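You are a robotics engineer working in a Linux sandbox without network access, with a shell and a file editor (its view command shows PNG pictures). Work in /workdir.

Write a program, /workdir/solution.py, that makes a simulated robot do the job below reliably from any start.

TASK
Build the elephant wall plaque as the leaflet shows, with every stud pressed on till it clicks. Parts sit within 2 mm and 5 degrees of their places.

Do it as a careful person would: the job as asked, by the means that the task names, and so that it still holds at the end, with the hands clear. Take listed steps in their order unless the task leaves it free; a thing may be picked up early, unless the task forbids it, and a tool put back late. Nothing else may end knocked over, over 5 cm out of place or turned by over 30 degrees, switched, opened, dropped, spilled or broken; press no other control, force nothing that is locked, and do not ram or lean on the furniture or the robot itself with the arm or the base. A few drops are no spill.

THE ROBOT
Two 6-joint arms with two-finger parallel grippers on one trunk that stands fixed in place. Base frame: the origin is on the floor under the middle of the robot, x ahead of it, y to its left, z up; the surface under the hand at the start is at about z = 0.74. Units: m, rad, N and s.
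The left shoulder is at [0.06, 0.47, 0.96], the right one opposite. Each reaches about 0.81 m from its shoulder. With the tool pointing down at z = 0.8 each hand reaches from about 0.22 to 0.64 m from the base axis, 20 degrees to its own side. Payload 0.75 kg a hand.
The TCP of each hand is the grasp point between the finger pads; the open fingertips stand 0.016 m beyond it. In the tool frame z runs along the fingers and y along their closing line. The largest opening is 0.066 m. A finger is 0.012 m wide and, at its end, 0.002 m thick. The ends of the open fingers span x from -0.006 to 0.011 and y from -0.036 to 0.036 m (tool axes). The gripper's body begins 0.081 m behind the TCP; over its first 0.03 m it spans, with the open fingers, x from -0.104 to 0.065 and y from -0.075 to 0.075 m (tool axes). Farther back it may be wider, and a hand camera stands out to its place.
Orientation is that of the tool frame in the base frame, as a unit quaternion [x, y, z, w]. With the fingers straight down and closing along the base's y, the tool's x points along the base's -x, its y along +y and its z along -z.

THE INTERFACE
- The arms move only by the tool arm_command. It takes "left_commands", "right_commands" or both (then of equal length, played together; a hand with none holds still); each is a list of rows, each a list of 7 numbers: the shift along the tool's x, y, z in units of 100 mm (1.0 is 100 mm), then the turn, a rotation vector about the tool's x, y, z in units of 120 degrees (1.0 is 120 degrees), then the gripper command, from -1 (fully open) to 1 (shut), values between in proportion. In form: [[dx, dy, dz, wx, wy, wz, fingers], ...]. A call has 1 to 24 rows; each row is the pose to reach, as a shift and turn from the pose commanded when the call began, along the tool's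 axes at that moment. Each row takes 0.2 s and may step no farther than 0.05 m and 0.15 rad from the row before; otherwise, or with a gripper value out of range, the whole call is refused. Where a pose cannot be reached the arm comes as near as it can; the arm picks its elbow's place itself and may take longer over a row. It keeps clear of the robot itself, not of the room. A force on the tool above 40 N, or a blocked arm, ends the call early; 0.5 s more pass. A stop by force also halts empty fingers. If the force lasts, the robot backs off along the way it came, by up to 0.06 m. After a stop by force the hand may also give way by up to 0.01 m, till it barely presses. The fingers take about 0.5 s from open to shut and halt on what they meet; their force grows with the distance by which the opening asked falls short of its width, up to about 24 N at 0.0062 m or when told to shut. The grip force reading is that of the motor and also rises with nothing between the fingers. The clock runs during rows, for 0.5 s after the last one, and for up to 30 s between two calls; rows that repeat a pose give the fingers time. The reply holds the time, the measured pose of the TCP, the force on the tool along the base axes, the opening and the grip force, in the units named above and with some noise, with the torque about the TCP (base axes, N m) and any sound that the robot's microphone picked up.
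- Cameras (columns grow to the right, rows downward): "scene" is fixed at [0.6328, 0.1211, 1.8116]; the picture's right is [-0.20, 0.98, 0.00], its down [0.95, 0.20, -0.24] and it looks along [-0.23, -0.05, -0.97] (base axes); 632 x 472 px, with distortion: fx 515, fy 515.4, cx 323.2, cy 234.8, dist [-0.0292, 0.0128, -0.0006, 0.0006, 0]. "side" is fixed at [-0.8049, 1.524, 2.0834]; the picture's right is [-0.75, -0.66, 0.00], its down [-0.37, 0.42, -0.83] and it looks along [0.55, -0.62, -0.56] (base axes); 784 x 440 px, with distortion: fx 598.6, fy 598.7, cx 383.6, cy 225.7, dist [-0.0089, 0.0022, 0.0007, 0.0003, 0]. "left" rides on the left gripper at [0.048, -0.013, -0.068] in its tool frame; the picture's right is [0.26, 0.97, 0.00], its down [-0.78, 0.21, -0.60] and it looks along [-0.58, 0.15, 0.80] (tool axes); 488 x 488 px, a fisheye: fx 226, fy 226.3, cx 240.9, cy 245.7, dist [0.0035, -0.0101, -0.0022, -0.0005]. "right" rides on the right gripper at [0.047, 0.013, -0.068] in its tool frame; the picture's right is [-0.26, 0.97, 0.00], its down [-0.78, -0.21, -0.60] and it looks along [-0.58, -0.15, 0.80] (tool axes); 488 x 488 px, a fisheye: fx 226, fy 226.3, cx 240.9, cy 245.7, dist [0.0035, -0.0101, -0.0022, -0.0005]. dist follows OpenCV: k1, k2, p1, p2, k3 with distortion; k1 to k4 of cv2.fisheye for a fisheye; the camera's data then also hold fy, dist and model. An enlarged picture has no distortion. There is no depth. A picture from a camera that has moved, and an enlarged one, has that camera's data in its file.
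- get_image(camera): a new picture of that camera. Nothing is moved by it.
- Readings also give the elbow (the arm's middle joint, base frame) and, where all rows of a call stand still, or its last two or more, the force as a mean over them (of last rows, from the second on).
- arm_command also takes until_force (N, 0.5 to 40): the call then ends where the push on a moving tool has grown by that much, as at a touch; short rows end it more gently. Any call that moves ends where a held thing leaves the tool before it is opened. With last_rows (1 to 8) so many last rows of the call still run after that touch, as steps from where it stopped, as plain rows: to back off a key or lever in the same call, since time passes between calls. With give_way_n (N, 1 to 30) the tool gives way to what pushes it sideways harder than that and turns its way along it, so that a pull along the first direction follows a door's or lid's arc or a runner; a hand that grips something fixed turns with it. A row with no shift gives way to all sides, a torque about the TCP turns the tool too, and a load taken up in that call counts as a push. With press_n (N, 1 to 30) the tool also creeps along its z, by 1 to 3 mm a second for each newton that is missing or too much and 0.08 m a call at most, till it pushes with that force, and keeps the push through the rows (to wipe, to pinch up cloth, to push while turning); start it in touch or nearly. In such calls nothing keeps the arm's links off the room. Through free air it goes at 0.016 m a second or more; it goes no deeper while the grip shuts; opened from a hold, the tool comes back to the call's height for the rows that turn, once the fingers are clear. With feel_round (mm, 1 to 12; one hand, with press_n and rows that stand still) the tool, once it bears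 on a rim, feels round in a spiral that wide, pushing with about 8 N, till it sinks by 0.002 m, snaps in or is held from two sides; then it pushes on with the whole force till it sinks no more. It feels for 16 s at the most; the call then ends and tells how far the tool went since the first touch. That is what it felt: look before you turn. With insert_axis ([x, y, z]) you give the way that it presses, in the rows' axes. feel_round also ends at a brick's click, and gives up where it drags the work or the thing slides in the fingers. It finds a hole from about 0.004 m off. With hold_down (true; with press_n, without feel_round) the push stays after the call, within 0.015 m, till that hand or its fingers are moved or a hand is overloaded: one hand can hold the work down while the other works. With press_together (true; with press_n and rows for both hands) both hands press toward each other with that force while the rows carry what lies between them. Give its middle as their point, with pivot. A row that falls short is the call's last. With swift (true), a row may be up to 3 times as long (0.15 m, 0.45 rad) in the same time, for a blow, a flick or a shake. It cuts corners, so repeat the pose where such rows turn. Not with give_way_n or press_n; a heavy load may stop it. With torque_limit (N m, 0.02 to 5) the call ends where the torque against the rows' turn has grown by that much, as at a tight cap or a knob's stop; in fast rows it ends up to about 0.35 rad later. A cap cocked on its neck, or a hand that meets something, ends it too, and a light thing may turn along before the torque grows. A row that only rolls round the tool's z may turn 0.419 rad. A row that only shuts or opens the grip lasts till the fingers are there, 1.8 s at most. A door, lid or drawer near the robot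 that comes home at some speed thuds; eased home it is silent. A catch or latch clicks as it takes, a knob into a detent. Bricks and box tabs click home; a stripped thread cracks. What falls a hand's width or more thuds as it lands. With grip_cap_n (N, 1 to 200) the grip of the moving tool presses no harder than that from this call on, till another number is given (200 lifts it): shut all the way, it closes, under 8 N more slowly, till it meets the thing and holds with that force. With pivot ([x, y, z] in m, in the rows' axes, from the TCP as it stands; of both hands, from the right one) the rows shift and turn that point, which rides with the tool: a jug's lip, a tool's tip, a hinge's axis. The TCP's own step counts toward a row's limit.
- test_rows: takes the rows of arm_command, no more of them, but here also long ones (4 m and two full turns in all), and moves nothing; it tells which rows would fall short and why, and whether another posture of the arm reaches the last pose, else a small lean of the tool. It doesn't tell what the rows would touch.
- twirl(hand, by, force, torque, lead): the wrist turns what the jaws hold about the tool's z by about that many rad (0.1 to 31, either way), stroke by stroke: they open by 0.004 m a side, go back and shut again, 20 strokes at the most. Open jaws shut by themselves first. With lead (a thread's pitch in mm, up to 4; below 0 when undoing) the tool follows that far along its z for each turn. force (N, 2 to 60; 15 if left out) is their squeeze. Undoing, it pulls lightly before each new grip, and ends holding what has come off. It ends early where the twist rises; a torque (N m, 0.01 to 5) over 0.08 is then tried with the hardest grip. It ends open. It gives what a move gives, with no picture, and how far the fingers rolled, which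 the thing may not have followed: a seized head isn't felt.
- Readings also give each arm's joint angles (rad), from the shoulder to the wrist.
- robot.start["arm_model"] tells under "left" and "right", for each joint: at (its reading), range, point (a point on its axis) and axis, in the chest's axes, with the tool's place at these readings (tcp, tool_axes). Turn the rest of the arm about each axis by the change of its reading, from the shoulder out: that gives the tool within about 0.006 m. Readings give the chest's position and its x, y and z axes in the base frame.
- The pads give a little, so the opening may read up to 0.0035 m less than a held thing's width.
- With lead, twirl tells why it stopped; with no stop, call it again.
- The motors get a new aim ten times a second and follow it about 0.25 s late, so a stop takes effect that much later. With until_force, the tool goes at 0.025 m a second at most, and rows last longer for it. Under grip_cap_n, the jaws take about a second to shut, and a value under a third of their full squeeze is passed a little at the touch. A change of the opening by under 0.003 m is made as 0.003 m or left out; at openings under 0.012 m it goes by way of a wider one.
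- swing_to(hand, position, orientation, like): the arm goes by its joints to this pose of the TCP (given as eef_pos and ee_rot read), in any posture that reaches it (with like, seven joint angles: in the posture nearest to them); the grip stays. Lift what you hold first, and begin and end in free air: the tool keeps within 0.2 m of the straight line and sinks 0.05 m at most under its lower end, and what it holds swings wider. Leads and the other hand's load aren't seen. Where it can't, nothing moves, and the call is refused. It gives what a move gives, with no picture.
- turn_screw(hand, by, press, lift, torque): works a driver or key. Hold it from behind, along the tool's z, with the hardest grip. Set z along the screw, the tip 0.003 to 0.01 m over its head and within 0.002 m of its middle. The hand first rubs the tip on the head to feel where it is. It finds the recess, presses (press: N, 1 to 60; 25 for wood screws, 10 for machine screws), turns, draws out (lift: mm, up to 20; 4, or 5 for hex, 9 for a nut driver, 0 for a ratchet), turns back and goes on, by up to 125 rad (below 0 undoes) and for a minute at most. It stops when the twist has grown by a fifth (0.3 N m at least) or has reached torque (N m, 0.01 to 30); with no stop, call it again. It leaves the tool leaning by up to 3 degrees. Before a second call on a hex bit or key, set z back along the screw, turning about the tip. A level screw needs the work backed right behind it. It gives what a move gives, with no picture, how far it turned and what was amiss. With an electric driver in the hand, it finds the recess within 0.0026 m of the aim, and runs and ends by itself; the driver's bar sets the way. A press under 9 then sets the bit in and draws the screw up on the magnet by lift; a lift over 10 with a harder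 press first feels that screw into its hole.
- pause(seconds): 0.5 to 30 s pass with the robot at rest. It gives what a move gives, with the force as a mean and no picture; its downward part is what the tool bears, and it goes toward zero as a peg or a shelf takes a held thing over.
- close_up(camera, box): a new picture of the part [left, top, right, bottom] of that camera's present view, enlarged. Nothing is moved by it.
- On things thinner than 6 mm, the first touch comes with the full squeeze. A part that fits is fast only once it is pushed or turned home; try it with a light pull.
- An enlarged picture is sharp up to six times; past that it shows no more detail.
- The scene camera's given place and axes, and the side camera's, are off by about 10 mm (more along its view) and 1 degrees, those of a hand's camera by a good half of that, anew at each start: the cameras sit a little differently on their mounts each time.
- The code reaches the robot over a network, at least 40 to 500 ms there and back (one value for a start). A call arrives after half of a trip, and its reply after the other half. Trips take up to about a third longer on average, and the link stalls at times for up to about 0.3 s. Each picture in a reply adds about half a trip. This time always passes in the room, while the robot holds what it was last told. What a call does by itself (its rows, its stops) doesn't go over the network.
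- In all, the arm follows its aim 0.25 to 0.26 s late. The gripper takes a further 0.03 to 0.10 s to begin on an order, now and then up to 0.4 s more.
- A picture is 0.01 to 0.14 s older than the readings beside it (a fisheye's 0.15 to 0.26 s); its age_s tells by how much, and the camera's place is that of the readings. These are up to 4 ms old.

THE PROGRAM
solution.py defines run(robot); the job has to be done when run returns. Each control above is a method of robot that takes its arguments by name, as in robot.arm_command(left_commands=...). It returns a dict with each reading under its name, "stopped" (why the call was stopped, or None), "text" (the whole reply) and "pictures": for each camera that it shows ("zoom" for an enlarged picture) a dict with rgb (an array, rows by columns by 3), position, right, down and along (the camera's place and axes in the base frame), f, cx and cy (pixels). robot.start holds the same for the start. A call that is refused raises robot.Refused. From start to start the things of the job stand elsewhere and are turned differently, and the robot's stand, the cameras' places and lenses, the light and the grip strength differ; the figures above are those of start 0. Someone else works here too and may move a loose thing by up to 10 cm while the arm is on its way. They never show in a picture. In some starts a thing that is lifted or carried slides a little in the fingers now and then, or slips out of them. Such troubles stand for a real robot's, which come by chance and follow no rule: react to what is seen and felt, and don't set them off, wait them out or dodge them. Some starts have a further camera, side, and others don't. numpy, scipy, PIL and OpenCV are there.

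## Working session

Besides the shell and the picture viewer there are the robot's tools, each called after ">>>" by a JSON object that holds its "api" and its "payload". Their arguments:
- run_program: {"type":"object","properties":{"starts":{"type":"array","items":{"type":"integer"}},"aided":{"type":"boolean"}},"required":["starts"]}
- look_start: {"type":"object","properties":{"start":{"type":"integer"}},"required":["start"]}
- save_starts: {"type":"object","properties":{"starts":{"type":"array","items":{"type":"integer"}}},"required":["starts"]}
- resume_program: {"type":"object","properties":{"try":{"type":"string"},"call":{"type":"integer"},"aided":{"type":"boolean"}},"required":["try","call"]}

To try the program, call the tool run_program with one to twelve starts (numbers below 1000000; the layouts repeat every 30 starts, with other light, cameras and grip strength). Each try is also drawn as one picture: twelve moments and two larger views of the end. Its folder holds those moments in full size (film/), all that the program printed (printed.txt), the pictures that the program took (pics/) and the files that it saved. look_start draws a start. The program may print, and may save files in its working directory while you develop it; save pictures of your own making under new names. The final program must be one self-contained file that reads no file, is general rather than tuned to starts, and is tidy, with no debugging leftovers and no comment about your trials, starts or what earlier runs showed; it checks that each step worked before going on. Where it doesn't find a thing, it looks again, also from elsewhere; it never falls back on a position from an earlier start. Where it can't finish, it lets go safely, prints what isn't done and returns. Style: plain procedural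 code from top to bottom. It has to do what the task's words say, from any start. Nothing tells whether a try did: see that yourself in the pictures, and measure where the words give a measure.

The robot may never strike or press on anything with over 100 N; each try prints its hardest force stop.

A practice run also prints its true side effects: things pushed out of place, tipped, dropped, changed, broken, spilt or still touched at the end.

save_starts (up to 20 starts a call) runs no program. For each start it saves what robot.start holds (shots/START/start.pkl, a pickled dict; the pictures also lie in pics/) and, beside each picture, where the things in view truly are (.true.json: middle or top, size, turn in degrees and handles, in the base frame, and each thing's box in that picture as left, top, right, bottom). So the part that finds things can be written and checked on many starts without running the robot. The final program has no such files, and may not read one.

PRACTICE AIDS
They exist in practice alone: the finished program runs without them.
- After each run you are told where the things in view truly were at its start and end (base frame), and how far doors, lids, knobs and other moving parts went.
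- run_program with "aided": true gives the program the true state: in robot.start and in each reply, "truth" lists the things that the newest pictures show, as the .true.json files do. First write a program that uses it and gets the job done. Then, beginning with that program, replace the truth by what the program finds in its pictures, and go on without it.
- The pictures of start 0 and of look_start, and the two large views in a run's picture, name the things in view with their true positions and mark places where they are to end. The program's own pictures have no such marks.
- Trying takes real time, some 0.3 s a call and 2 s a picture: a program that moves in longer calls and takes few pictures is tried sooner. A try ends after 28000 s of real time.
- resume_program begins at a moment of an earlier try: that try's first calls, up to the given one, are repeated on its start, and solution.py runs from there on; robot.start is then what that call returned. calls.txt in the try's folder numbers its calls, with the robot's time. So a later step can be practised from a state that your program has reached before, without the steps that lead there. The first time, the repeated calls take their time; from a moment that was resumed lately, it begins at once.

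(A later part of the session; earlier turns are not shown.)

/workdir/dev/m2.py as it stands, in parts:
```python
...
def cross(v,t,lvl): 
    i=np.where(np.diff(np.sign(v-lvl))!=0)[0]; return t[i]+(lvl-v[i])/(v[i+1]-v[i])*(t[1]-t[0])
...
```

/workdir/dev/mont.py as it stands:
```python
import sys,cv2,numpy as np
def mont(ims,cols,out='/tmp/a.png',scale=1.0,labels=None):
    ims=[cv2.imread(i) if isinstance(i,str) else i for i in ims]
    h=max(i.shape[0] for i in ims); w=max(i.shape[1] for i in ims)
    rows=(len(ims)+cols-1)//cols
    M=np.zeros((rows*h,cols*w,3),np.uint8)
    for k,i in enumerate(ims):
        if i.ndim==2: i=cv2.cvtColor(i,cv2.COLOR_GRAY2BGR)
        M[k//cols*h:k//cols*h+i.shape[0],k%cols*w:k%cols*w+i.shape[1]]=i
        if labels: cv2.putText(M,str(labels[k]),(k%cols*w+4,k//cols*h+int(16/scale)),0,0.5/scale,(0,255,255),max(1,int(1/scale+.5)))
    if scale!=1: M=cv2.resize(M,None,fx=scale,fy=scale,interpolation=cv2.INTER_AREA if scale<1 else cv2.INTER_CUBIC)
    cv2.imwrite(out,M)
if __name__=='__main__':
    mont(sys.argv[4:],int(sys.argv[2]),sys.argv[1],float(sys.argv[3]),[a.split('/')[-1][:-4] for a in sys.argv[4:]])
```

```bash
mkdir -p /workdir/src; cd /workdir/src; cat > s0_head.py <<'E'
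"""Builds the elephant wall plaque: eleven flat parts go over the pins, then ten studs are pressed on.

Lengths are in mm and poses are 4 x 4 matrices.  Every thing has its own frame on its top face, z up.
The hand cameras measure each thing by its printed marks, and the hand is steered by what they see.
"""
import cv2
import numpy as np
from numpy.linalg import inv, norm
from scipy.optimize import least_squares
from scipy.spatial.transform import Rotation

E
cat > s1_models.py <<'E'

# ---------------------------------------------------------------- small geometry

def pose(rotation=np.eye(3), place=(0, 0, 0)):
    result = np.eye(4)
    result[:3, :3], result[:3, 3] = rotation, place
    return result


def twist(v):
    """The pose of a shift v[:3] and a rotation vector v[3:]."""
    return pose(Rotation.from_rotvec(v[3:6]).as_matrix(), v[:3])


def untwist(T):
    return np.r_[T[:3, 3], Rotation.from_matrix(T[:3, :3]).as_rotvec()]


def flat(x=0, y=0, z=0, yaw=0):
    return twist(np.array([x, y, z, 0, 0, yaw], float))


def yaw_of(T):
    return np.arctan2(T[1, 0], T[0, 0])


def tilt_of(T):
    return np.arccos(np.clip(T[2, 2], -1, 1))


def carry(T, points):
    return np.asarray(points, float) @ T[:3, :3].T + T[:3, 3]


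def lifted(points, z=0.0):
    points = np.asarray(points, float)
    return np.concatenate([points, np.full(points.shape[:-1] + (1,), z)], -1)


def polygon(text):
    return np.array(text.replace(",", " ").split(), float).reshape(-1, 2)


def circle(centre, radius, count=32):
    angles = np.arange(count) * 2 * np.pi / count
    return np.add(centre, radius * np.c_[np.cos(angles), np.sin(angles)])


def box(x0, y0, x1, y1):
    return np.array([[x0, y0], [x1, y0], [x1, y1], [x0, y1]], float)


def walk(shape, step, first=0.5):
    """Points evenly spread round a closed polygon, with the normals there."""
    edges = np.roll(shape, -1, 0) - shape
    lengths = norm(edges, axis=1)
    ends = np.cumsum(lengths)
    count = max(4, round(ends[-1] / step))
    at = (np.arange(count) + first) * ends[-1] / count
    k = np.searchsorted(ends, at)
    along = edges[k] / lengths[k, None]
    return shape[k] + along * (at - ends[k] + lengths[k])[:, None], along[:, ::-1] * [1, -1]


# ---------------------------------------------------------------- the kit

# The dark line that is printed just inside the edge of each part, and the other marks on the top faces.
BODY = polygon("""
    -86.9,17.4 -85.9,19.9 -84.3,21.7 -83,22.4 -79.7,23.6 -74.7,24.2 -64.8,24.4 -58.3,25 -34.5,28.2 -21,29.6
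    -18.7,28.7 25.2,28.6 27.5,30 34.5,29.2 41.3,27.8 46.6,26.2 53.1,23.5 59.5,19.4 68.6,14.5 73.4,11.3 76,8.8
    78.2,5.6 80.8,-0.6 87.3,-22.7 87,-28 83.2,-24.3 77.8,-6.5 74.9,2.1 72,6.5 68.9,8.8 67.5,8.2 68.2,4.3
    68.9,-1.5 69,-6.3 67.6,-18.3 64.3,-15.7 61.3,-14 58,-12.9 53.5,-12.8 49,-14.3 45.5,-16.8 43,-20 41.3,-24.6
    33.3,-24.6 31.3,-20.6 28.6,-17.7 25,-15.7 20.1,-14.6 16.4,-15 11.5,-17.1 8.1,-20.3 5.6,-24.9 -8.3,-25.1
    -10.8,-20.4 -13.9,-17.2 -19,-14.9 -23.4,-14.6 -27.3,-15.5 -30.9,-17.4 -33.9,-20.4 -36.4,-25.6 -46,-25.6
    -48.6,-20.5 -52.4,-16.9 -58.5,-14.5 -62.6,-14.7 -65.6,-15.5 -69,-17.5 -72.2,-20.6 -77.6,-17.4 -81.3,-14.3
    -83.7,-10.6 -85.3,-6.9 -86.6,-0.7 -87.4,13.8""")
LEG = polygon("""
    -10.8,27.7 -9.7,31.1 -7.8,33.6 -5.1,35.7 -1.7,36.8 1.6,36.8 5.1,35.7 7.8,33.6 9.6,31.3 10.8,27.9 10.9,24.3
    9.9,-13 10.9,-36 -13.9,-36 -13.9,-31.2 -10,-24.2 -8.9,-8.3 -10.9,25.7""")
TRUNK = polygon("""
    -40.5,27 -36.5,34.4 -32.6,38.4 -29.5,39.8 -25.2,39.4 -21,37.2 -18.1,34.6 -15.4,31.2 -13.4,27.7 -12.2,23.7
    -11.2,9.6 -9.7,-4.9 -8.8,-8.9 -6.1,-13.5 -3.3,-16.6 0.4,-19 6.2,-14.6 13.5,-7 20.4,3.7 23.4,6.7 27.4,8.3
    30.5,8.5 34.4,7.5 37.4,5.1 39.3,2.6 40.4,-1.7 39.7,-6.5 33.9,-18 30.4,-24 25.8,-29.8 20.7,-33.7 14.7,-36.9
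    9.4,-38.9 3.3,-39.9 -3.4,-39.2 -9.5,-36.2 -14.4,-32.2 -18.3,-27.6 -20.9,-23.7 -23.4,-18.5 -25,-12.7
    -25.6,-6.6 -25.8,12.1 -25.2,21.8 -25.8,24.8 -28.5,28.7 -33.3,23.9 -35.4,22.7 -37.6,22.7 -39.8,24.3""")
HOWDAH = polygon("""
    -21.9,-25.4 -21.9,-3.1 -24.4,-1.1 -23.7,2 -21.3,5.6 -18.6,8.6 -15.2,11.8 -9.4,16.2 -3.1,19.2 -3.4,22.5
    -2.4,24.1 0,25.1 2.4,24.1 3.4,22.5 3.1,19.2 9.4,16.2 15.2,11.8 18.6,8.6 21.3,5.6 23.7,2 24.4,-1.1 21.9,-3.1
    21.9,-25.4""")
HOWDAH_DOTS = polygon("""
    -19.2,-3.5 -19.2,-12.3 -19.2,-16.8 -19.2,-21.3 -16.1,-22.6 -11.6,-22.6 -7.2,-22.6 -2.8,-22.6 1.7,-22.6
    6.1,-22.6 10.6,-22.6 15,-22.6 19.3,-22.4 19.3,-18 19.2,-13.5 19.2,-4.6 20.6,-0.6 19.9,2.8 17,6.3 13.8,9.3
    10.4,12.2 6.7,14.5 2.6,16.4 -1.6,17 -5.6,15.1 -9.4,12.8 -12.9,10.1 -16.2,7.1 -19.2,3.8 -21.5,0.1""")
HEAD = polygon("""
    -28.4,6.6 -27.4,12.3 -26.5,16 -24.6,20.1 -22.8,22.3 -20.9,24 -17.4,26.2 -13.5,27.6 -8.9,28.8 -1.4,29.2
    7,28.1 12.1,26.2 16,24.1 18.9,21.4 22.1,17.2 24.1,13.7 25.8,9.7 27.4,4.7 28.1,0.8 28.5,-4.4 28.2,-9.8
    27.1,-14.7 25.5,-18.3 22.8,-21.1 18.9,-23.5 14.6,-25.3 10.1,-26.7 2.3,-28.6 -3.4,-29.1 -9.3,-28.9
    -13.1,-27.7 -16,-25.9 -18.9,-23.2 -22.4,-18.3 -25.6,-12 -27.4,-5.9 -28.5,1.4""")
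TUSK = polygon("""
    -23.6,-15.1 -22.6,-14.6 -11.6,-18.8 -2.4,-19.4 -1,-20.5 -1,-22.5 -2.1,-24.7 -4,-25.9 -7.5,-25.9 -12.2,-24.8
    -14.9,-23.5 -19.6,-19.7""")
CAP = polygon("""
    -23.6,20.8 -15.6,24.8 -5.9,28.1 1.8,28.5 4.6,27.9 6.4,26.4 5.9,25 3,22.8 -0.3,21 -4.9,19.3 -12.3,18.6
    -21.7,19.2""")
CLOTH = polygon("""
    -29.7,-17.3 -27.2,18.7 -26.3,20.1 -24.6,20.9 24.6,20.9 26.3,20.1 27.2,18.7 29.7,-17.3 29.4,-19.2 28.1,-20.6
    26.2,-21 -26.2,-21 -28.1,-20.6 -29.4,-19.2""")
CLOTH_BAND = polygon("-27.4,-18.7 -24.9,18.6 24.9,18.6 27.4,-18.7")
CLOTH_FLOWER = polygon("""
    0,16 -1.9,15.4 -3.8,13.5 -6.2,13 -7.6,11.9 -8.3,10 -7.7,6.9 -8.3,4.4 -7.9,2.6 -6.9,1.3 -3.7,0.3 -2.3,-1.2
    0,-2.2 2.3,-1.2 3.7,0.3 6.9,1.3 7.9,2.6 8.3,4.4 7.7,6.9 8.3,10 7.6,11.9 6.2,13 3.8,13.5 1.9,15.4""")
EAR = polygon("""
    -18.8,6.3 -18.5,10.6 -18,13.6 -16.6,17.1 -15,19.9 -12.2,23.1 -9.5,25.2 -6.1,26.4 -3.5,26.5 -0.4,26.3
    4.4,25.2 7.3,24.1 9.8,22.7 12.5,20.1 15,16.8 17,12.5 18.4,7.5 18.8,2.6 18.2,-2.6 16.1,-10.3 14.1,-14.8
    11.6,-18.1 8.1,-21.9 3.2,-25.5 0.1,-26.5 -2.6,-26.2 -5.4,-24.5 -8.5,-21.7 -11.9,-17.7 -14,-14.2 -15.5,-11.3
    -16.8,-7.6 -18.3,-1.3""")
EAR_LINE = polygon("""
    -16,6.2 -15.7,10 -15.2,13.1 -13.6,16.8 -12.1,19 -10.1,21.2 -7,23.2 -5.3,23.5 0,23.3 5,21.9 8.3,20.1
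    10.6,17.8 12.5,15.4 15.1,9.5 15.7,6.4 16,2.5 15.2,-2.5 14.1,-7.1 11.5,-13.4 9.5,-16.4 6.7,-19.1 3.3,-21.9
    1.4,-23 0,-23.5 -1.8,-23.3 -3.8,-22 -6.3,-19.8 -10.2,-15.4 -13.1,-9.5 -14.3,-6.1 -15.4,-1.3""")
PETAL = polygon("0,6 1.4,6.7 3.6,8.7 5.1,12.7 4.4,14 2.7,15.7 0,17 -2.7,15.7 -4.4,14 -5.1,12.7 -3.6,8.7 -1.4,6.7")

ORANGE, RED, YELLOW, PINK = (175, 87, 45), (145, 50, 43), (185, 147, 30), (165, 69, 93)
WHITE, INK, TEAL, GREEN, WOOD = (195, 195, 178), (45, 28, 22), (45, 110, 105), (42, 97, 58), (135, 110, 78)
THICK = 10.0        # of every flat part
RIM = 0.9           # from the dark line to the edge


def part(colour, line, holes, bore, marks=()):
    """A mark is (colour, polygon, width of its stroke or 0 if it is filled)."""
    marks = list(marks) + [(INK, line, 0.55)] + [(INK, circle(hole, bore), 0) for hole in holes]
    return {"colour": colour, "line": line, "holes": np.array(holes), "marks": marks, "step": 1.0, "grain": 0.05}


def plaque():
    corners = ((140, 96), (-140, 96), (-140, -96), (140, -96))
    band = np.vstack([circle(corner, 4)[np.arange(8 * k, 8 * k + 9) % 32] for k, corner in enumerate(corners)])
    dots = walk(np.roll(band, -9, 0), 7.0227, first=0.931)[0]
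    marks = [(WHITE, box(-148, -104, 148, 104), 0), (RED, band, 3.3), (GREEN, box(-70.2, -91.2, 136, -89), 0)]
    marks += [(YELLOW, circle(dot, 1.05), 0) for dot in dots]
    for centre in ((118, 74), (-118, -74)):
        shapes = [(TEAL, carry(flat(*centre, 0, k * np.pi / 4), lifted(PETAL))[:, :2]) for k in range(8)]
        for colour, shape in shapes + [(YELLOW, circle(centre, 5))]:
            marks += [(colour, shape, 0), (INK, shape, 0.45)]
    return {"colour": WOOD, "line": box(-148, -104, 148, 104), "marks": marks, "step": 3.0, "grain": 0.1}


KIT = {
    "plaque": plaque(),
    "body": part(ORANGE, BODY, [(-74.23, 17.13), (-73.24, -2.83), (-16.32, -0.94), (21.64, -1.01)], 3.3,
                 [(INK, circle((86.4, -28.6), 5.2), 0)]),
    "leg": part(ORANGE, LEG, [(0, 26), (0, -18)], 3.3),
    "trunk": part(ORANGE, TRUNK, [(-16.38, -12.28), (29.57, -0.36)], 3.3),
    "howdah": part(RED, HOWDAH, [(0, -0.5), (0, -17.5)], 3.25,
                   [(YELLOW, circle(dot, 0.85), 0) for dot in HOWDAH_DOTS] + [(YELLOW, box(-21.6, -10.2, 21.6, -8.65), 0)]),
    "head": part(ORANGE, HEAD, [(-13.45, 9.22), (16.54, 7.22), (17.56, -12.73)], 3.43,
                 [(RED, CAP, 0), (WHITE, TUSK, 0), (INK, TUSK, 0.5),
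                  (WHITE, circle((-13.5, 9.2), 8.5), 0), (INK, circle((-13.5, 9.2), 8.5), 0.5)]),
    "cloth": part(YELLOW, CLOTH, [(-19, -7), (19, -7)], 3.37,
                  [(RED, CLOTH_BAND, 2.0), (GREEN, CLOTH_FLOWER, 0), (YELLOW, circle((0, 6.93), 3.8), 0),
                   (RED, circle((0, 6.93), 2.6), 0)]),
    "ear": part(PINK, EAR, [(-5.08, 10.38), (-4.1, -9.6)], 3.5, [(WHITE, EAR_LINE, 0.5)]),
}

E
cat > s2_vision.py <<'E'

# ---------------------------------------------------------------- measuring in pictures

BLURS = 0.1 * 2 ** (np.arange(14) / 2)      # the blurs (mm) at which a model's profiles are kept
STEPS = 0.05 + 0.5 * BLURS                  # the spacing of a profile's samples at each blur
HALF = 6                                    # a profile has this many samples to each side
WINDOW = np.hanning(2 * HALF + 5)[2:-2] / np.hanning(2 * HALF + 5)[2:-2].sum()


def project(picture, points):
    """Pixels of points given in the camera's frame."""
    x, y, z = np.moveaxis(points, -1, 0)
    k = picture.get("dist")
    if picture.get("model") == "fisheye":
        r = np.hypot(x, y) + 1e-9
        t = np.arctan2(r, z)
        scale = t * (1 + k[0] * t ** 2 + k[1] * t ** 4 + k[2] * t ** 6 + k[3] * t ** 8) / r
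        scale = np.where(t < 1.3, scale, 1e3)
    else:
        scale = 1 / np.maximum(z, 1e-3)
        if k is not None:
            r2 = np.minimum((x * x + y * y) * scale ** 2, 1.5)
            scale = scale * (1 + k[0] * r2 + k[1] * r2 ** 2)
    pixels = np.stack([x * scale * picture["f"] + picture["cx"],
                       y * scale * picture.get("fy", picture["f"]) + picture["cy"]], -1)
    return np.clip(pixels, -9999, 9999)


def within(picture, pixels, margin=2):
    height, width = picture["rgb"].shape[:2]
    inside = (pixels > margin).all(-1) & (pixels[..., 0] < width - 1 - margin) & (pixels[..., 1] < height - 1 - margin)
    if picture.get("model") == "fisheye":
        inside &= norm(pixels - [width / 2, height / 2], axis=-1) < 0.485 * width
    return inside


def sample(image, pixels):
    return cv2.remap(image, pixels.astype(np.float32), None, cv2.INTER_CUBIC, borderMode=cv2.BORDER_REPLICATE)


def blurred(picture, blur):
    if blur not in picture:
        picture[blur] = cv2.GaussianBlur(picture["rgb"].astype(np.float32), (0, 0), blur)
    return picture[blur]


def prepare(model):
    """Paints a model and keeps, for sites along all its marks, the colour profile across the mark."""
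    grain, low = model["grain"], model["line"].min(0) - 30
    width, height = np.ceil((np.ptp(model["line"], axis=0) + 60) / grain).astype(int)
    canvas = np.full((height, width, 3), model["colour"], np.uint8)
    sites, normals = [], []
    for colour, shape, stroke in model["marks"]:
        corners = [np.round((shape - low) / grain * 16).astype(np.int32)]
        if stroke:
            cv2.polylines(canvas, corners, True, colour, round(stroke / grain) - 1, cv2.LINE_8, 4)
        else:
            cv2.fillPoly(canvas, corners, colour, cv2.LINE_8, 4)
        points, across = walk(shape, model["step"])
        for side in ((-0.5, 0.5) if stroke > 1 else (0,)):
            sites.append(points + side * stroke * across)
            normals.append(across)
    sites, first = np.unique(np.vstack(sites), axis=0, return_index=True)
    normals = np.vstack(normals)[first]
    profiles, channels = [], []
    for blur, step in zip(BLURS, STEPS):
        while blur > 3 * grain:
            canvas, grain = cv2.pyrDown(canvas), 2 * grain
        offsets = np.arange(-HALF, HALF + 1) * step
        image = cv2.GaussianBlur(canvas, (0, 0), 0.95 * blur / grain)
        cuts = sample(image, (sites[:, None] + offsets[:, None] * normals[:, None] - low) / grain).astype(float)
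        cuts -= np.einsum("nlc,l->nc", cuts, WINDOW)[:, None]
        channels.append(np.einsum("nlc,l->nc", cuts ** 2, WINDOW).argmax(1))
        profiles.append(cuts[np.arange(len(sites)), :, channels[-1]])
    model.update(sites=lifted(sites), normals=lifted(normals), profiles=np.array(profiles), channels=np.array(channels))


def match(model, picture, T, blur, reach):
    """Slides each site's profile along its normal.  T is the model's pose in the camera's frame."""
    sites, normals = model["sites"], model["normals"]
    pixels = project(picture, carry(T, sites))
    across = project(picture, carry(T, sites + 0.1 * normals)) - pixels
    along = project(picture, carry(T, sites + 0.1 * np.cross(normals, (0, 0, 1)))) - pixels
    size = 0.1 * norm(along, axis=1) / (np.abs(across[:, 0] * along[:, 1] - across[:, 1] * along[:, 0]) + 1e-9)
    level = np.round(2 * np.log2(np.maximum(size, 1e-3) * np.hypot(blur, 1.0) / BLURS[0])).astype(int)
    use = np.flatnonzero(within(picture, pixels, 5) & (level < len(BLURS)))
    level = np.maximum(level[use], 0)
    template = model["profiles"][level, use]
    contrast = np.sqrt(template ** 2 @ WINDOW)
    keep = contrast > 4
    use, level, template, contrast = use[keep], level[keep], template[keep], contrast[keep]
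    if len(use) < 8:
        return None
    sites, normals, step = sites[use], normals[use], STEPS[level]
    offsets = np.arange(-HALF - reach, HALF + reach + 1) * step[:, None]
    pixels = project(picture, carry(T, sites[:, None] + offsets[..., None] * normals[:, None]))
    cuts = sample(blurred(picture, blur), pixels)[np.arange(len(use)), :, model["channels"][level, use]]
    cuts = np.lib.stride_tricks.sliding_window_view(cuts, 2 * HALF + 1, axis=1)
    spread = np.maximum(cuts ** 2 @ WINDOW - (cuts @ WINDOW) ** 2, 0) + (0.12 * contrast[:, None]) ** 2 + 1
    scores = np.einsum("nkl,nl->nk", cuts, template * WINDOW) / np.sqrt(spread) / contrast[:, None]
    scores *= within(picture, pixels[:, HALF:-HALF], 4)
    return {"use": use, "scores": scores, "step": step, "size": size[use], "slopes": slopes(T, sites, normals)}


def slopes(T, sites, normals):
    """How far each site seems to move along its normal for a small twist of the model."""
    rays = sites - inv(T)[:3, 3]
    pull = normals.copy()
    pull[:, 2] = -(normals * rays).sum(1) / rays[:, 2]
    return np.c_[pull, np.cross(sites, pull)]


def peaks(found, nearness):
    """The offset (mm) and the score of each site's best match, near ones preferred."""
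    scores = found["scores"]
    reach = scores.shape[1] // 2
    left, middle, right = scores[:, :-2], scores[:, 1:-1], scores[:, 2:]
    merit = np.where((middle >= left) & (middle >= right), middle, -1) - nearness * np.abs(np.arange(1 - reach, reach))
    rows, best = np.arange(len(scores)), merit.argmax(1)
    a, b, c = left[rows, best], middle[rows, best], right[rows, best]
    offset = best + 1 - reach + np.clip(0.5 * (a - c) / np.minimum(a - 2 * b + c, -1e-6), -0.5, 0.5)
    return offset * found["step"], np.where(merit[rows, best] > -1, b, 0)


def refine(model, pictures, T, stages, prior=None, matcher=match):
    """Fits a model's pose to pictures taken from one place.  A stage is (blur, reach).

    prior is (pose, the spread of each part of a twist from it).  The result has the pose T, the number
    and share of the sites that agree with it, and its covariance."""
    fit = {"T": T, "count": 0, "share": 0.0, "cov": np.eye(6) * 1e4}
    for blur, reach in stages:
        found = [f for f in (matcher(model, picture, T, blur, reach) for picture in pictures) if f]
        if not found:
            return fit
        offset, score = np.hstack([peaks(f, 0.15 / reach) for f in found])
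        unit = np.concatenate([np.maximum(f["size"] * np.hypot(blur, 1), 0.12) for f in found])
        rows, offset = np.vstack([f["slopes"] for f in found]) / unit[:, None], offset / unit
        trust = np.clip((score - 0.55) / 0.35, 0, 1)
        stiff = 1 / np.square(prior[1] if prior else (50, 50, 50, 0.3, 0.3, 0.3))
        home = untwist(inv(T) @ prior[0]) if prior else np.zeros(6)
        change = np.zeros(6)
        for scale in np.geomspace(0.4 * reach, 0.35, 8):
            weight = trust / (1 + ((offset - rows @ change) / scale) ** 2 / 2) ** 2
            normal = rows.T @ (rows * weight[:, None]) + np.diag(stiff)
            change = np.linalg.solve(normal, rows.T @ (weight * offset) + stiff * home)
        T = T @ twist(change)
        good = (np.abs(offset - rows @ change) < 0.8) & (score > 0.7)
        fit = {"T": T, "count": int(good.sum()), "share": good.mean(), "cov": inv(normal),
               "good": np.concatenate([f["use"] for f in found])[good], "miss": (offset - rows @ change)[good] * unit[good]}
    return fit

E
cd ../dev; cat > util.py <<'E'
import json,pickle,sys,os,time,glob
import numpy as np
np.set_printoptions(precision=3, suppress=True, linewidth=170)
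for f in sorted(glob.glob('/workdir/src/s*.py')): exec(compile(open(f).read(),f,'exec'))
from mont import mont
def load(path):
    p=json.load(open(path[:-4]+'.json')); p['rgb']=cv2.imread(path)[:,:,::-1].copy(); return p
def camT(p):
    return pose(Rotation.from_matrix(np.array([p['right'],p['down'],p['along']]).T).as_matrix(),np.array(p['position'])*1000)
def deg6(T):
    v=untwist(T); v[3:]=np.degrees(v[3:]); return v
def overlay(p,items,scale=2):
    im=cv2.resize(p['rgb'][:,:,::-1],None,fx=scale,fy=scale,interpolation=cv2.INTER_CUBIC)
    for model,fit in items:
        uv=(project(p,carry(fit['T'],model['sites']))+.5)*scale-.5; g=np.zeros(len(uv),bool); g[fit.get('good',[])]=True
        for q,ok in zip(uv,g): cv2.circle(im,tuple(np.round(q*16).astype(int)),16,(0,255,0) if ok else (255,0,0),-1,cv2.LINE_AA,4)
    return im
E
cat > t1.py <<'E'
from util import *
P='../runs/003_start0/pics/'; t=time.time(); m=KIT['plaque']; prepare(m); print(time.time()-t,len(m['sites']))
print(np.array([q[1].mean(0) for q in m['marks'][3:141]])[[0,1,27,28,29,69,137]])
W=flat(438,108,752,np.radians(-89)); ims=[]
for n in (20,26,32,38,44):
    p=load(P+f'0{n}_left.png'); z=load(P+f'0{n+1}_zoom.png'); t=time.time()
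    f=refine(m,[p],inv(camT(p))@W,[(4,8),(3,8),(2,8),(1.4,8),(1,8),(.6,4),(.6,4)])
    print(n,f['count'],f['share'],np.std(f['miss']),deg6(inv(W)@camT(p)@f['T']),np.sqrt(np.diag(f['cov'])),time.time()-t)
    g=refine(m,[z],f['T'],[(1,8),(.6,4),(.6,4)]); print('   zoom',g['count'],g['share'],np.std(g['miss']),deg6(inv(f['T'])@g['T']),np.sqrt(np.diag(g['cov'])))
    ims.append(overlay(p,[(m,f)]))
mont(ims[::4],2)
E
python3 t1.py
```

```text
0.3114655017852783 1853
[[-144.      95.735]
 [-144.      88.713]
 [-144.     -93.87 ]
 [-141.351  -99.75 ]
 [-134.358 -100.   ]
 [ 144.     -95.735]
 [-139.515  100.   ]]
20 1353 0.742998352553542 0.42147742097523766 [-14.377  -5.209  -1.033  -1.75    2.401   0.866] [0.155 0.057 0.12  0.002 0.002 0.001] 0.08780050277709961
   zoom 836 0.6640190627482129 0.20916443283488553 [-1.99   0.181  0.751  0.104 -0.96  -0.018] [0.134 0.067 0.088 0.001 0.002 0.001]
26 1070 0.594774874930517 0.3072158370782649 [-7.607 -3.303 -1.109 -1.815  3.948  0.477] [0.155 0.051 0.102 0.002 0.001 0.001] 0.0707237720489502
   zoom 297 0.5479704797047971 0.18859585626928532 [-1.494 -4.51  12.492 -3.515 -4.19  -1.506] [1.062 0.927 0.589 0.006 0.008 0.01 ]
32 969 0.6646090534979424 0.3655030835842995 [-10.765  -1.888  -1.304  -2.      1.538   0.859] [0.13  0.087 0.083 0.001 0.001 0.001] 0.06380462646484375
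   zoom 323 0.6605316973415133 0.172033174382835 [ 2.971  1.226  1.88  -1.343  0.805  1.345] [0.799 0.716 0.304 0.007 0.005 0.007]
38 1302 0.8427184466019417 0.3705117684382363 [-9.944  3.239  0.298 -2.372  1.177  0.918] [0.103 0.091 0.103 0.002 0.001 0.001] 0.0653069019317627
   zoom 582 0.8290598290598291 0.21184352031500883 [ 0.248 -0.364 -0.277  0.867  0.134  0.239] [0.406 0.186 0.171 0.003 0.003 0.002]
44 1209 0.8748191027496383 0.22417222834186115 [-3.715  3.826 -0.036 -1.77   0.913  0.853] [0.114 0.097 0.086 0.002 0.001 0.001] 0.06245827674865723
   zoom 600 0.7352941176470589 0.1784355085853179 [ 0.354  0.245  0.155  0.029 -0.232  0.121] [0.167 0.325 0.422 0.002 0.004 0.002]
```

View /tmp/a.png

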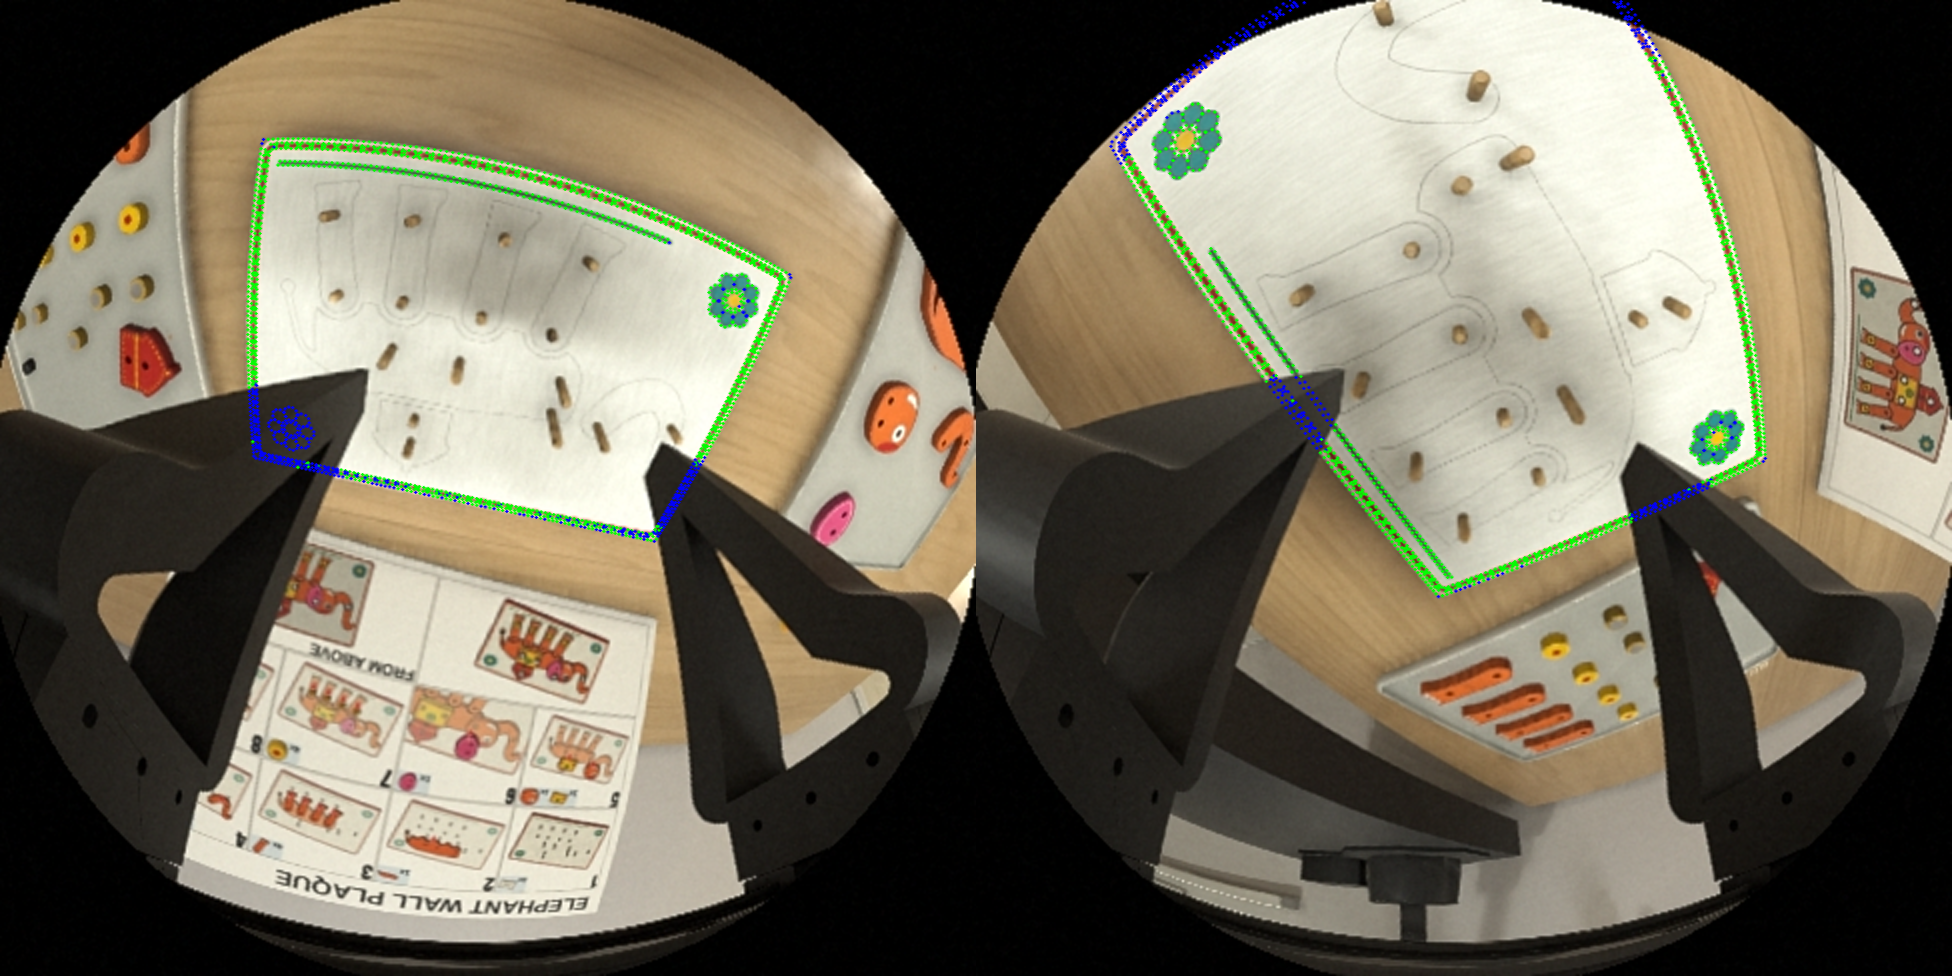

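```bash
cd /workdir/dev; cat > t2.py <<'E'
from util import *
P='../runs/003_start0/pics/'; m=KIT['plaque']; prepare(m)
W=flat(438,108,752,np.radians(-89)); ims=[]
def vec(p,T,blur=.6,gain=20):
    im=cv2.resize(p['rgb'][:,:,::-1],None,fx=2,fy=2,interpolation=cv2.INTER_CUBIC)
    f=match(m,p,T,blur,6); o,s=peaks(f,.02); S=m['sites'][f['use']]; N=m['normals'][f['use']]
    a=project(p,carry(T,S)); b=project(p,carry(T,S+N*o[:,None]))
    for u,v,k in zip(a,b,s):
        if k>.8: cv2.line(im,tuple((u*2).astype(int)),tuple(((u+(v-u)*gain)*2).astype(int)),(255,0,0),1,cv2.LINE_AA)
    return im
for n in (20,):
    p=load(P+f'0{n}_left.png'); z=load(P+f'0{n+1}_zoom.png'); print({k:v for k,v in z.items() if k!='rgb'},{k:v for k,v in p.items() if k!='rgb'})
    f=refine(m,[p],inv(camT(p))@W,[(4,8),(3,8),(2,8),(1.4,8),(1,8),(.6,4),(.6,4)])
    g=refine(m,[z],f['T'],[(2,8),(1,8),(.6,4),(.6,4),(.6,4),(.6,4)]); print(deg6(inv(f['T'])@g['T']))
    ims+=[vec(p,f['T']),vec(z,g['T'])]
mont(ims,2)
E
python3 t2.py
```

```text
{'position': [0.3517, 0.0941, 0.9872], 'right': [-0.2547, 0.967, -0.001], 'down': [0.7741, 0.2045, 0.5991], 'along': [0.5796, 0.1518, -0.8006], 'f': 354.3, 'cx': 220.3, 'cy': 283.7, 'age_s': 0.182} {'position': [0.3517, 0.0941, 0.9872], 'right': [-0.2547, 0.967, -0.001], 'down': [0.7741, 0.2045, 0.5992], 'along': [0.5796, 0.1519, -0.8006], 'f': 226.0, 'cx': 240.9, 'cy': 245.7, 'fy': 226.3, 'dist': [0.0035, -0.0101, -0.0022, -0.0005], 'model': 'fisheye', 'age_s': 0.196}
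[-1.996  0.185  0.752  0.103 -0.962 -0.014]
```

View /tmp/a.png

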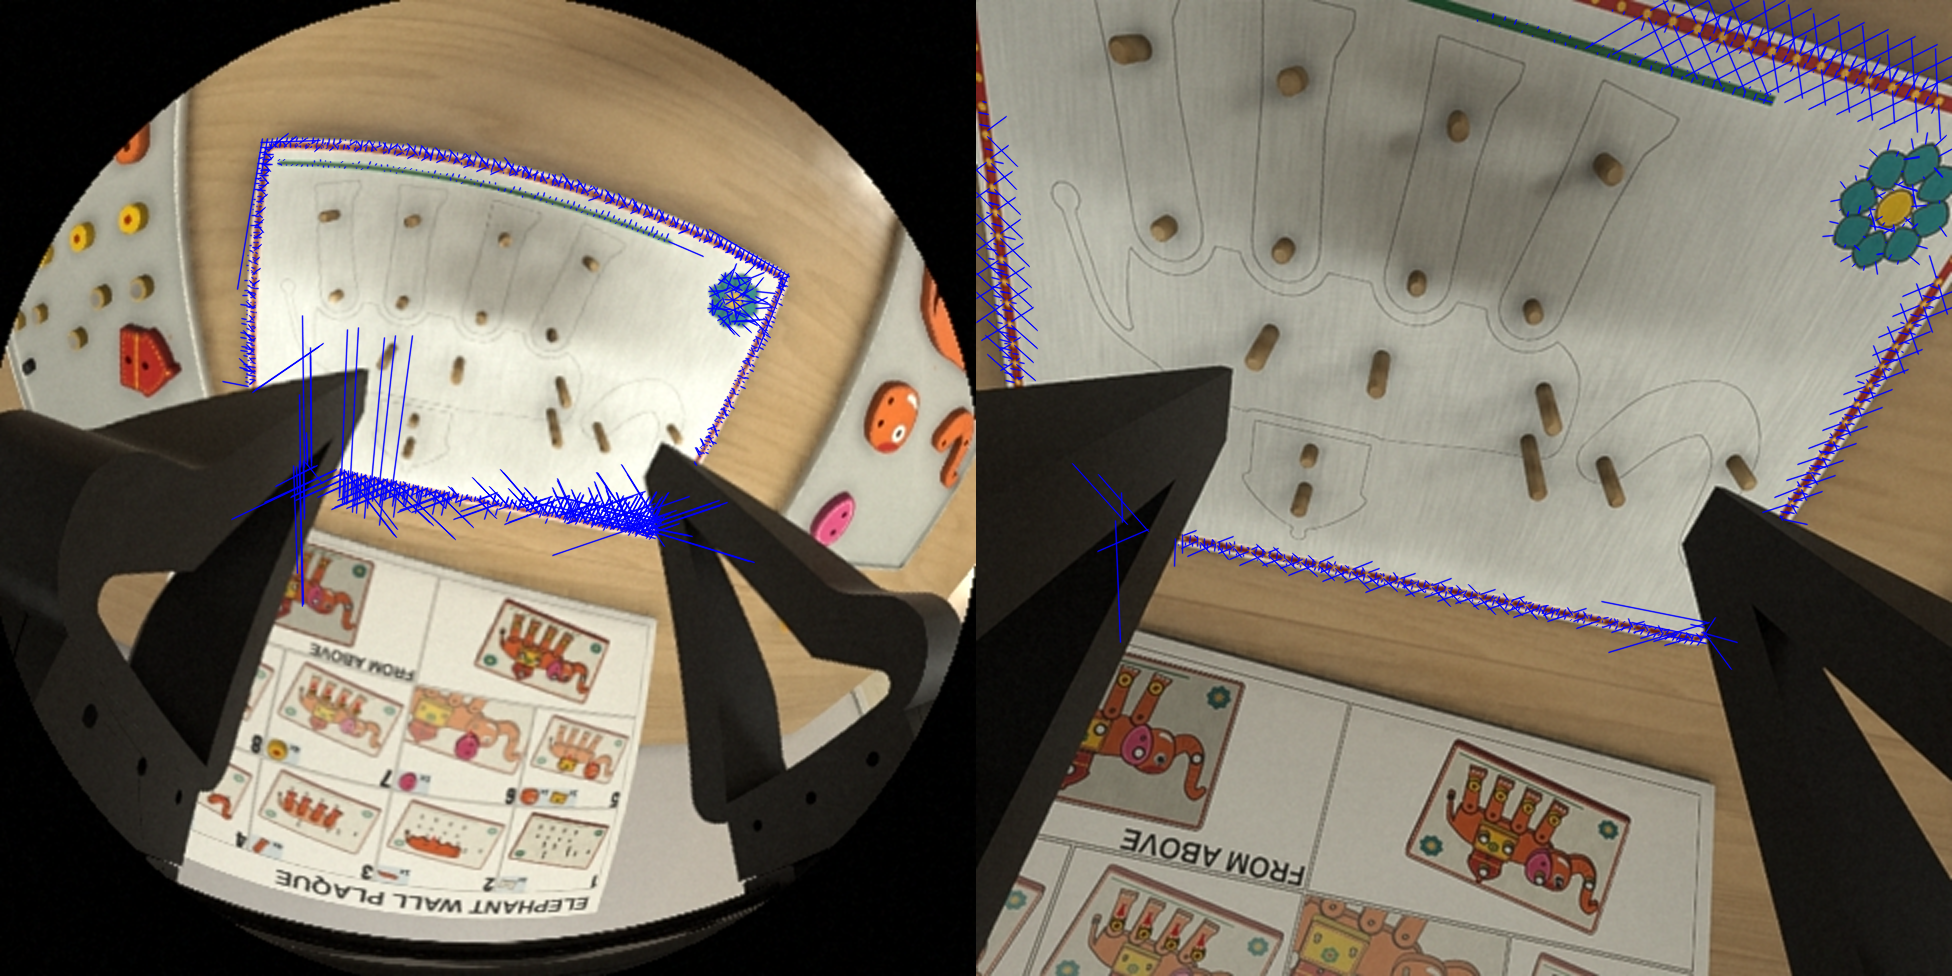

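```bash
cd /workdir/dev; cat > t3.py <<'E'
from util import *
P='../runs/003_start0/pics/'; m=KIT['plaque']; prepare(m)
W=flat(438,108,752,np.radians(-89)); ims=[]
def obs(p,T,blur=.6,reach=6):
    f=match(m,p,T,blur,reach); o,s=peaks(f,.02); k=s>.85; S=m['sites'][f['use']][k]; N=m['normals'][f['use']][k]
    b=project(p,carry(T,S+N*o[k,None])); t=project(p,carry(T,S+.1*np.cross(N,(0,0,1))))-project(p,carry(T,S)); t/=norm(t,axis=1)[:,None]
    return S,b,t[:,::-1]*[1,-1]
def mod(p,v):
    q=dict(p); q['f']=p['f']*(1+v[0]); q['fy']=p.get('fy',p['f'])*(1+v[0]+v[5]); q['cx']=p['cx']+v[1]; q['cy']=p['cy']+v[2]
    k=np.array(p.get('dist',[0,0,0,0.])); k[:2]+=v[3:5]; q['dist']=k; return q
def fit(ps,Ts,free):
    v=np.zeros(6)
    for it in range(4):
        O=[obs(mod(p,v),T) for p,T in zip(ps,Ts)]
        def res(x):
            vv=v.copy(); vv[free]=x[:len(free)]
            return np.concatenate([((project(mod(p,vv),carry(T@twist(x[len(free)+6*i:]),S))-b)*n).sum(1) for i,(p,T,(S,b,n)) in enumerate(zip(ps,Ts,O))])
        r=least_squares(res,np.r_[v[free],np.zeros(6*len(ps))],loss='cauchy',f_scale=.3,x_scale='jac'); v[free]=r.x[:len(free)]; Ts=[T@twist(r.x[len(free)+6*i:]) for i,T in enumerate(Ts)]
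    print(free,'med',np.median(np.abs(r.fun)),len(r.fun),np.round(v,4).tolist()); return Ts
F=[load(P+f'0{n}_left.png') for n in (20,26,32,38,44)]; Z=[load(P+f'0{n+1}_zoom.png') for n in (20,26,32,38,44)]
Ts=[refine(m,[p],inv(camT(p))@W,[(4,8),(3,8),(2,8),(1.4,8),(1,8),(.6,4),(.6,4)])['T'] for p in F]
fit(F,Ts,[]); fit(F,Ts,[0,1,2]); T2=fit(F,Ts,[0,1,2,3,4,5])
for a,b in zip(Ts,T2): print(deg6(inv(a)@b))
fit(Z,Ts,[]); fit(Z,Ts,[0,1,2]);T3=fit(Z,Ts,[0,1,2,3,5]); 
for a,b in zip(T3,T2): print(deg6(inv(a)@b))
for z,T in zip(Z,Ts): fit([z],[T],[]);fit([z],[T],[3])
E
python3 t3.py
```

```text
[] med 0.12018477663990523 6219 [0.0, 0.0, 0.0, 0.0, 0.0, 0.0]
[0, 1, 2] med 0.11858866130678294 6215 [0.001, 1.3882, 0.7279, 0.0, 0.0, 0.0]
[0, 1, 2, 3, 4, 5] med 0.11315387952083361 6206 [0.0215, 0.8925, -0.8818, -0.0179, 0.0038, 0.004]
[ 0.18   3.92  -2.914 -0.264 -0.277 -0.115]
[-0.199  2.701 -2.063 -0.456 -0.415 -0.036]
[ 0.221  2.068 -1.329 -0.307 -0.263 -0.116]
[ 2.486  1.261 -2.037 -0.161  0.16  -0.042]
[ 2.416 -1.8   -2.091 -0.073  0.465 -0.156]
[] med 0.11818949705240661 2836 [0.0, 0.0, 0.0, 0.0, 0.0, 0.0]
[0, 1, 2] med 0.12386401859599275 2834 [0.0134, -3.0825, 4.2745, 0.0, 0.0, 0.0]
[0, 1, 2, 3, 5] med 0.11782967694477187 2841 [0.011, -4.7312, 35.6458, -0.0169, 0.0, -0.0625]
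[-1.659 26.15  16.315  1.749  0.227 -0.356]
[-5.52  17.468  7.39   3.899 -0.923 -3.126]
[-4.75  12.552  9.239  2.833 -1.974 -2.248]
[18.266 11.729 12.101 -0.052 -0.884 -0.475]
[ 16.362 -12.533  11.472  -0.742  -0.191  -0.782]
[] med 0.13061875634632575 897 [0.0, 0.0, 0.0, 0.0, 0.0, 0.0]
[3] med 0.13301799925578264 896 [0.0, 0.0, 0.0, 0.0015, 0.0, 0.0]
[] med 0.07263118330090584 335 [0.0, 0.0, 0.0, 0.0, 0.0, 0.0]
[3] med 0.08421969045623322 337 [0.0, 0.0, 0.0, 0.0103, 0.0, 0.0]
[] med 0.09638295051765715 331 [0.0, 0.0, 0.0, 0.0, 0.0, 0.0]
[3] med 0.09377498455997794 331 [0.0, 0.0, 0.0, -0.0026, 0.0, 0.0]
[] med 0.14009510811469195 613 [0.0, 0.0, 0.0, 0.0, 0.0, 0.0]
[3] med 0.15510769407873656 615 [0.0, 0.0, 0.0, 0.0123, 0.0, 0.0]
[] med 0.12780154836236127 660 [0.0, 0.0, 0.0, 0.0, 0.0, 0.0]
[3] med 0.1301953616310333 660 [0.0, 0.0, 0.0, 0.0018, 0.0, 0.0]
```

```bash
cd /workdir/dev; cat > t4.py <<'E'
exec(open('t3.py').read().split('F=[load')[0])
F=[load(P+f'0{n}_left.png') for n in (20,26,32,38,44)]; Z=[load(P+f'0{n+1}_zoom.png') for n in (20,26,32,38,44)]
Ts=[refine(m,[p],inv(camT(p))@W,[(4,8),(3,8),(2,8),(1.4,8),(1,8),(.6,4),(.6,4)])['T'] for p in F]
def vec(p,T,gain=30,g=24):
    im=cv2.resize(p['rgb'][:,:,::-1],None,fx=1.3,fy=1.3,interpolation=cv2.INTER_CUBIC)
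    S,b,n=obs(p,T); a=project(p,carry(T,S)); d=((b-a)*n).sum(1)
    cells=(a//g).astype(int)
    for c in np.unique(cells,axis=0):
        k=(cells==c).all(1)
        if k.sum()<6: continue
        v=least_squares(lambda v:np.r_[n[k]@v-d[k],.3*v],[0,0],loss='soft_l1',f_scale=.3).x; u=a[k].mean(0)
        cv2.arrowedLine(im,tuple((u*1.3).astype(int)),tuple(((u+v*gain)*1.3).astype(int)),(255,0,0),2,cv2.LINE_AA)
    return im
ims=[]
for i in (0,3,4): ims.append(vec(F[i],Ts[i]))
for i in (0,3,4): ims.append(vec(Z[i],Ts[i]))
mont(ims,3)
T=pickle.load(open('T_scene0.pkl','rb')); T[:3,3]*=1000/1.001
zs=[load(P+f'00{i}_zoom.png') for i in range(6,10)]
g=refine(m,zs,T,[(1,8),(.6,4),(.6,4)]); print(g['share'],np.std(g['miss']),deg6(inv(T)@g['T']))
E
python3 t4.py
```

```text
0.9531627233220666 0.11157587469262685 [-0.072 -0.074  0.166  0.187 -0.043  0.009]
```

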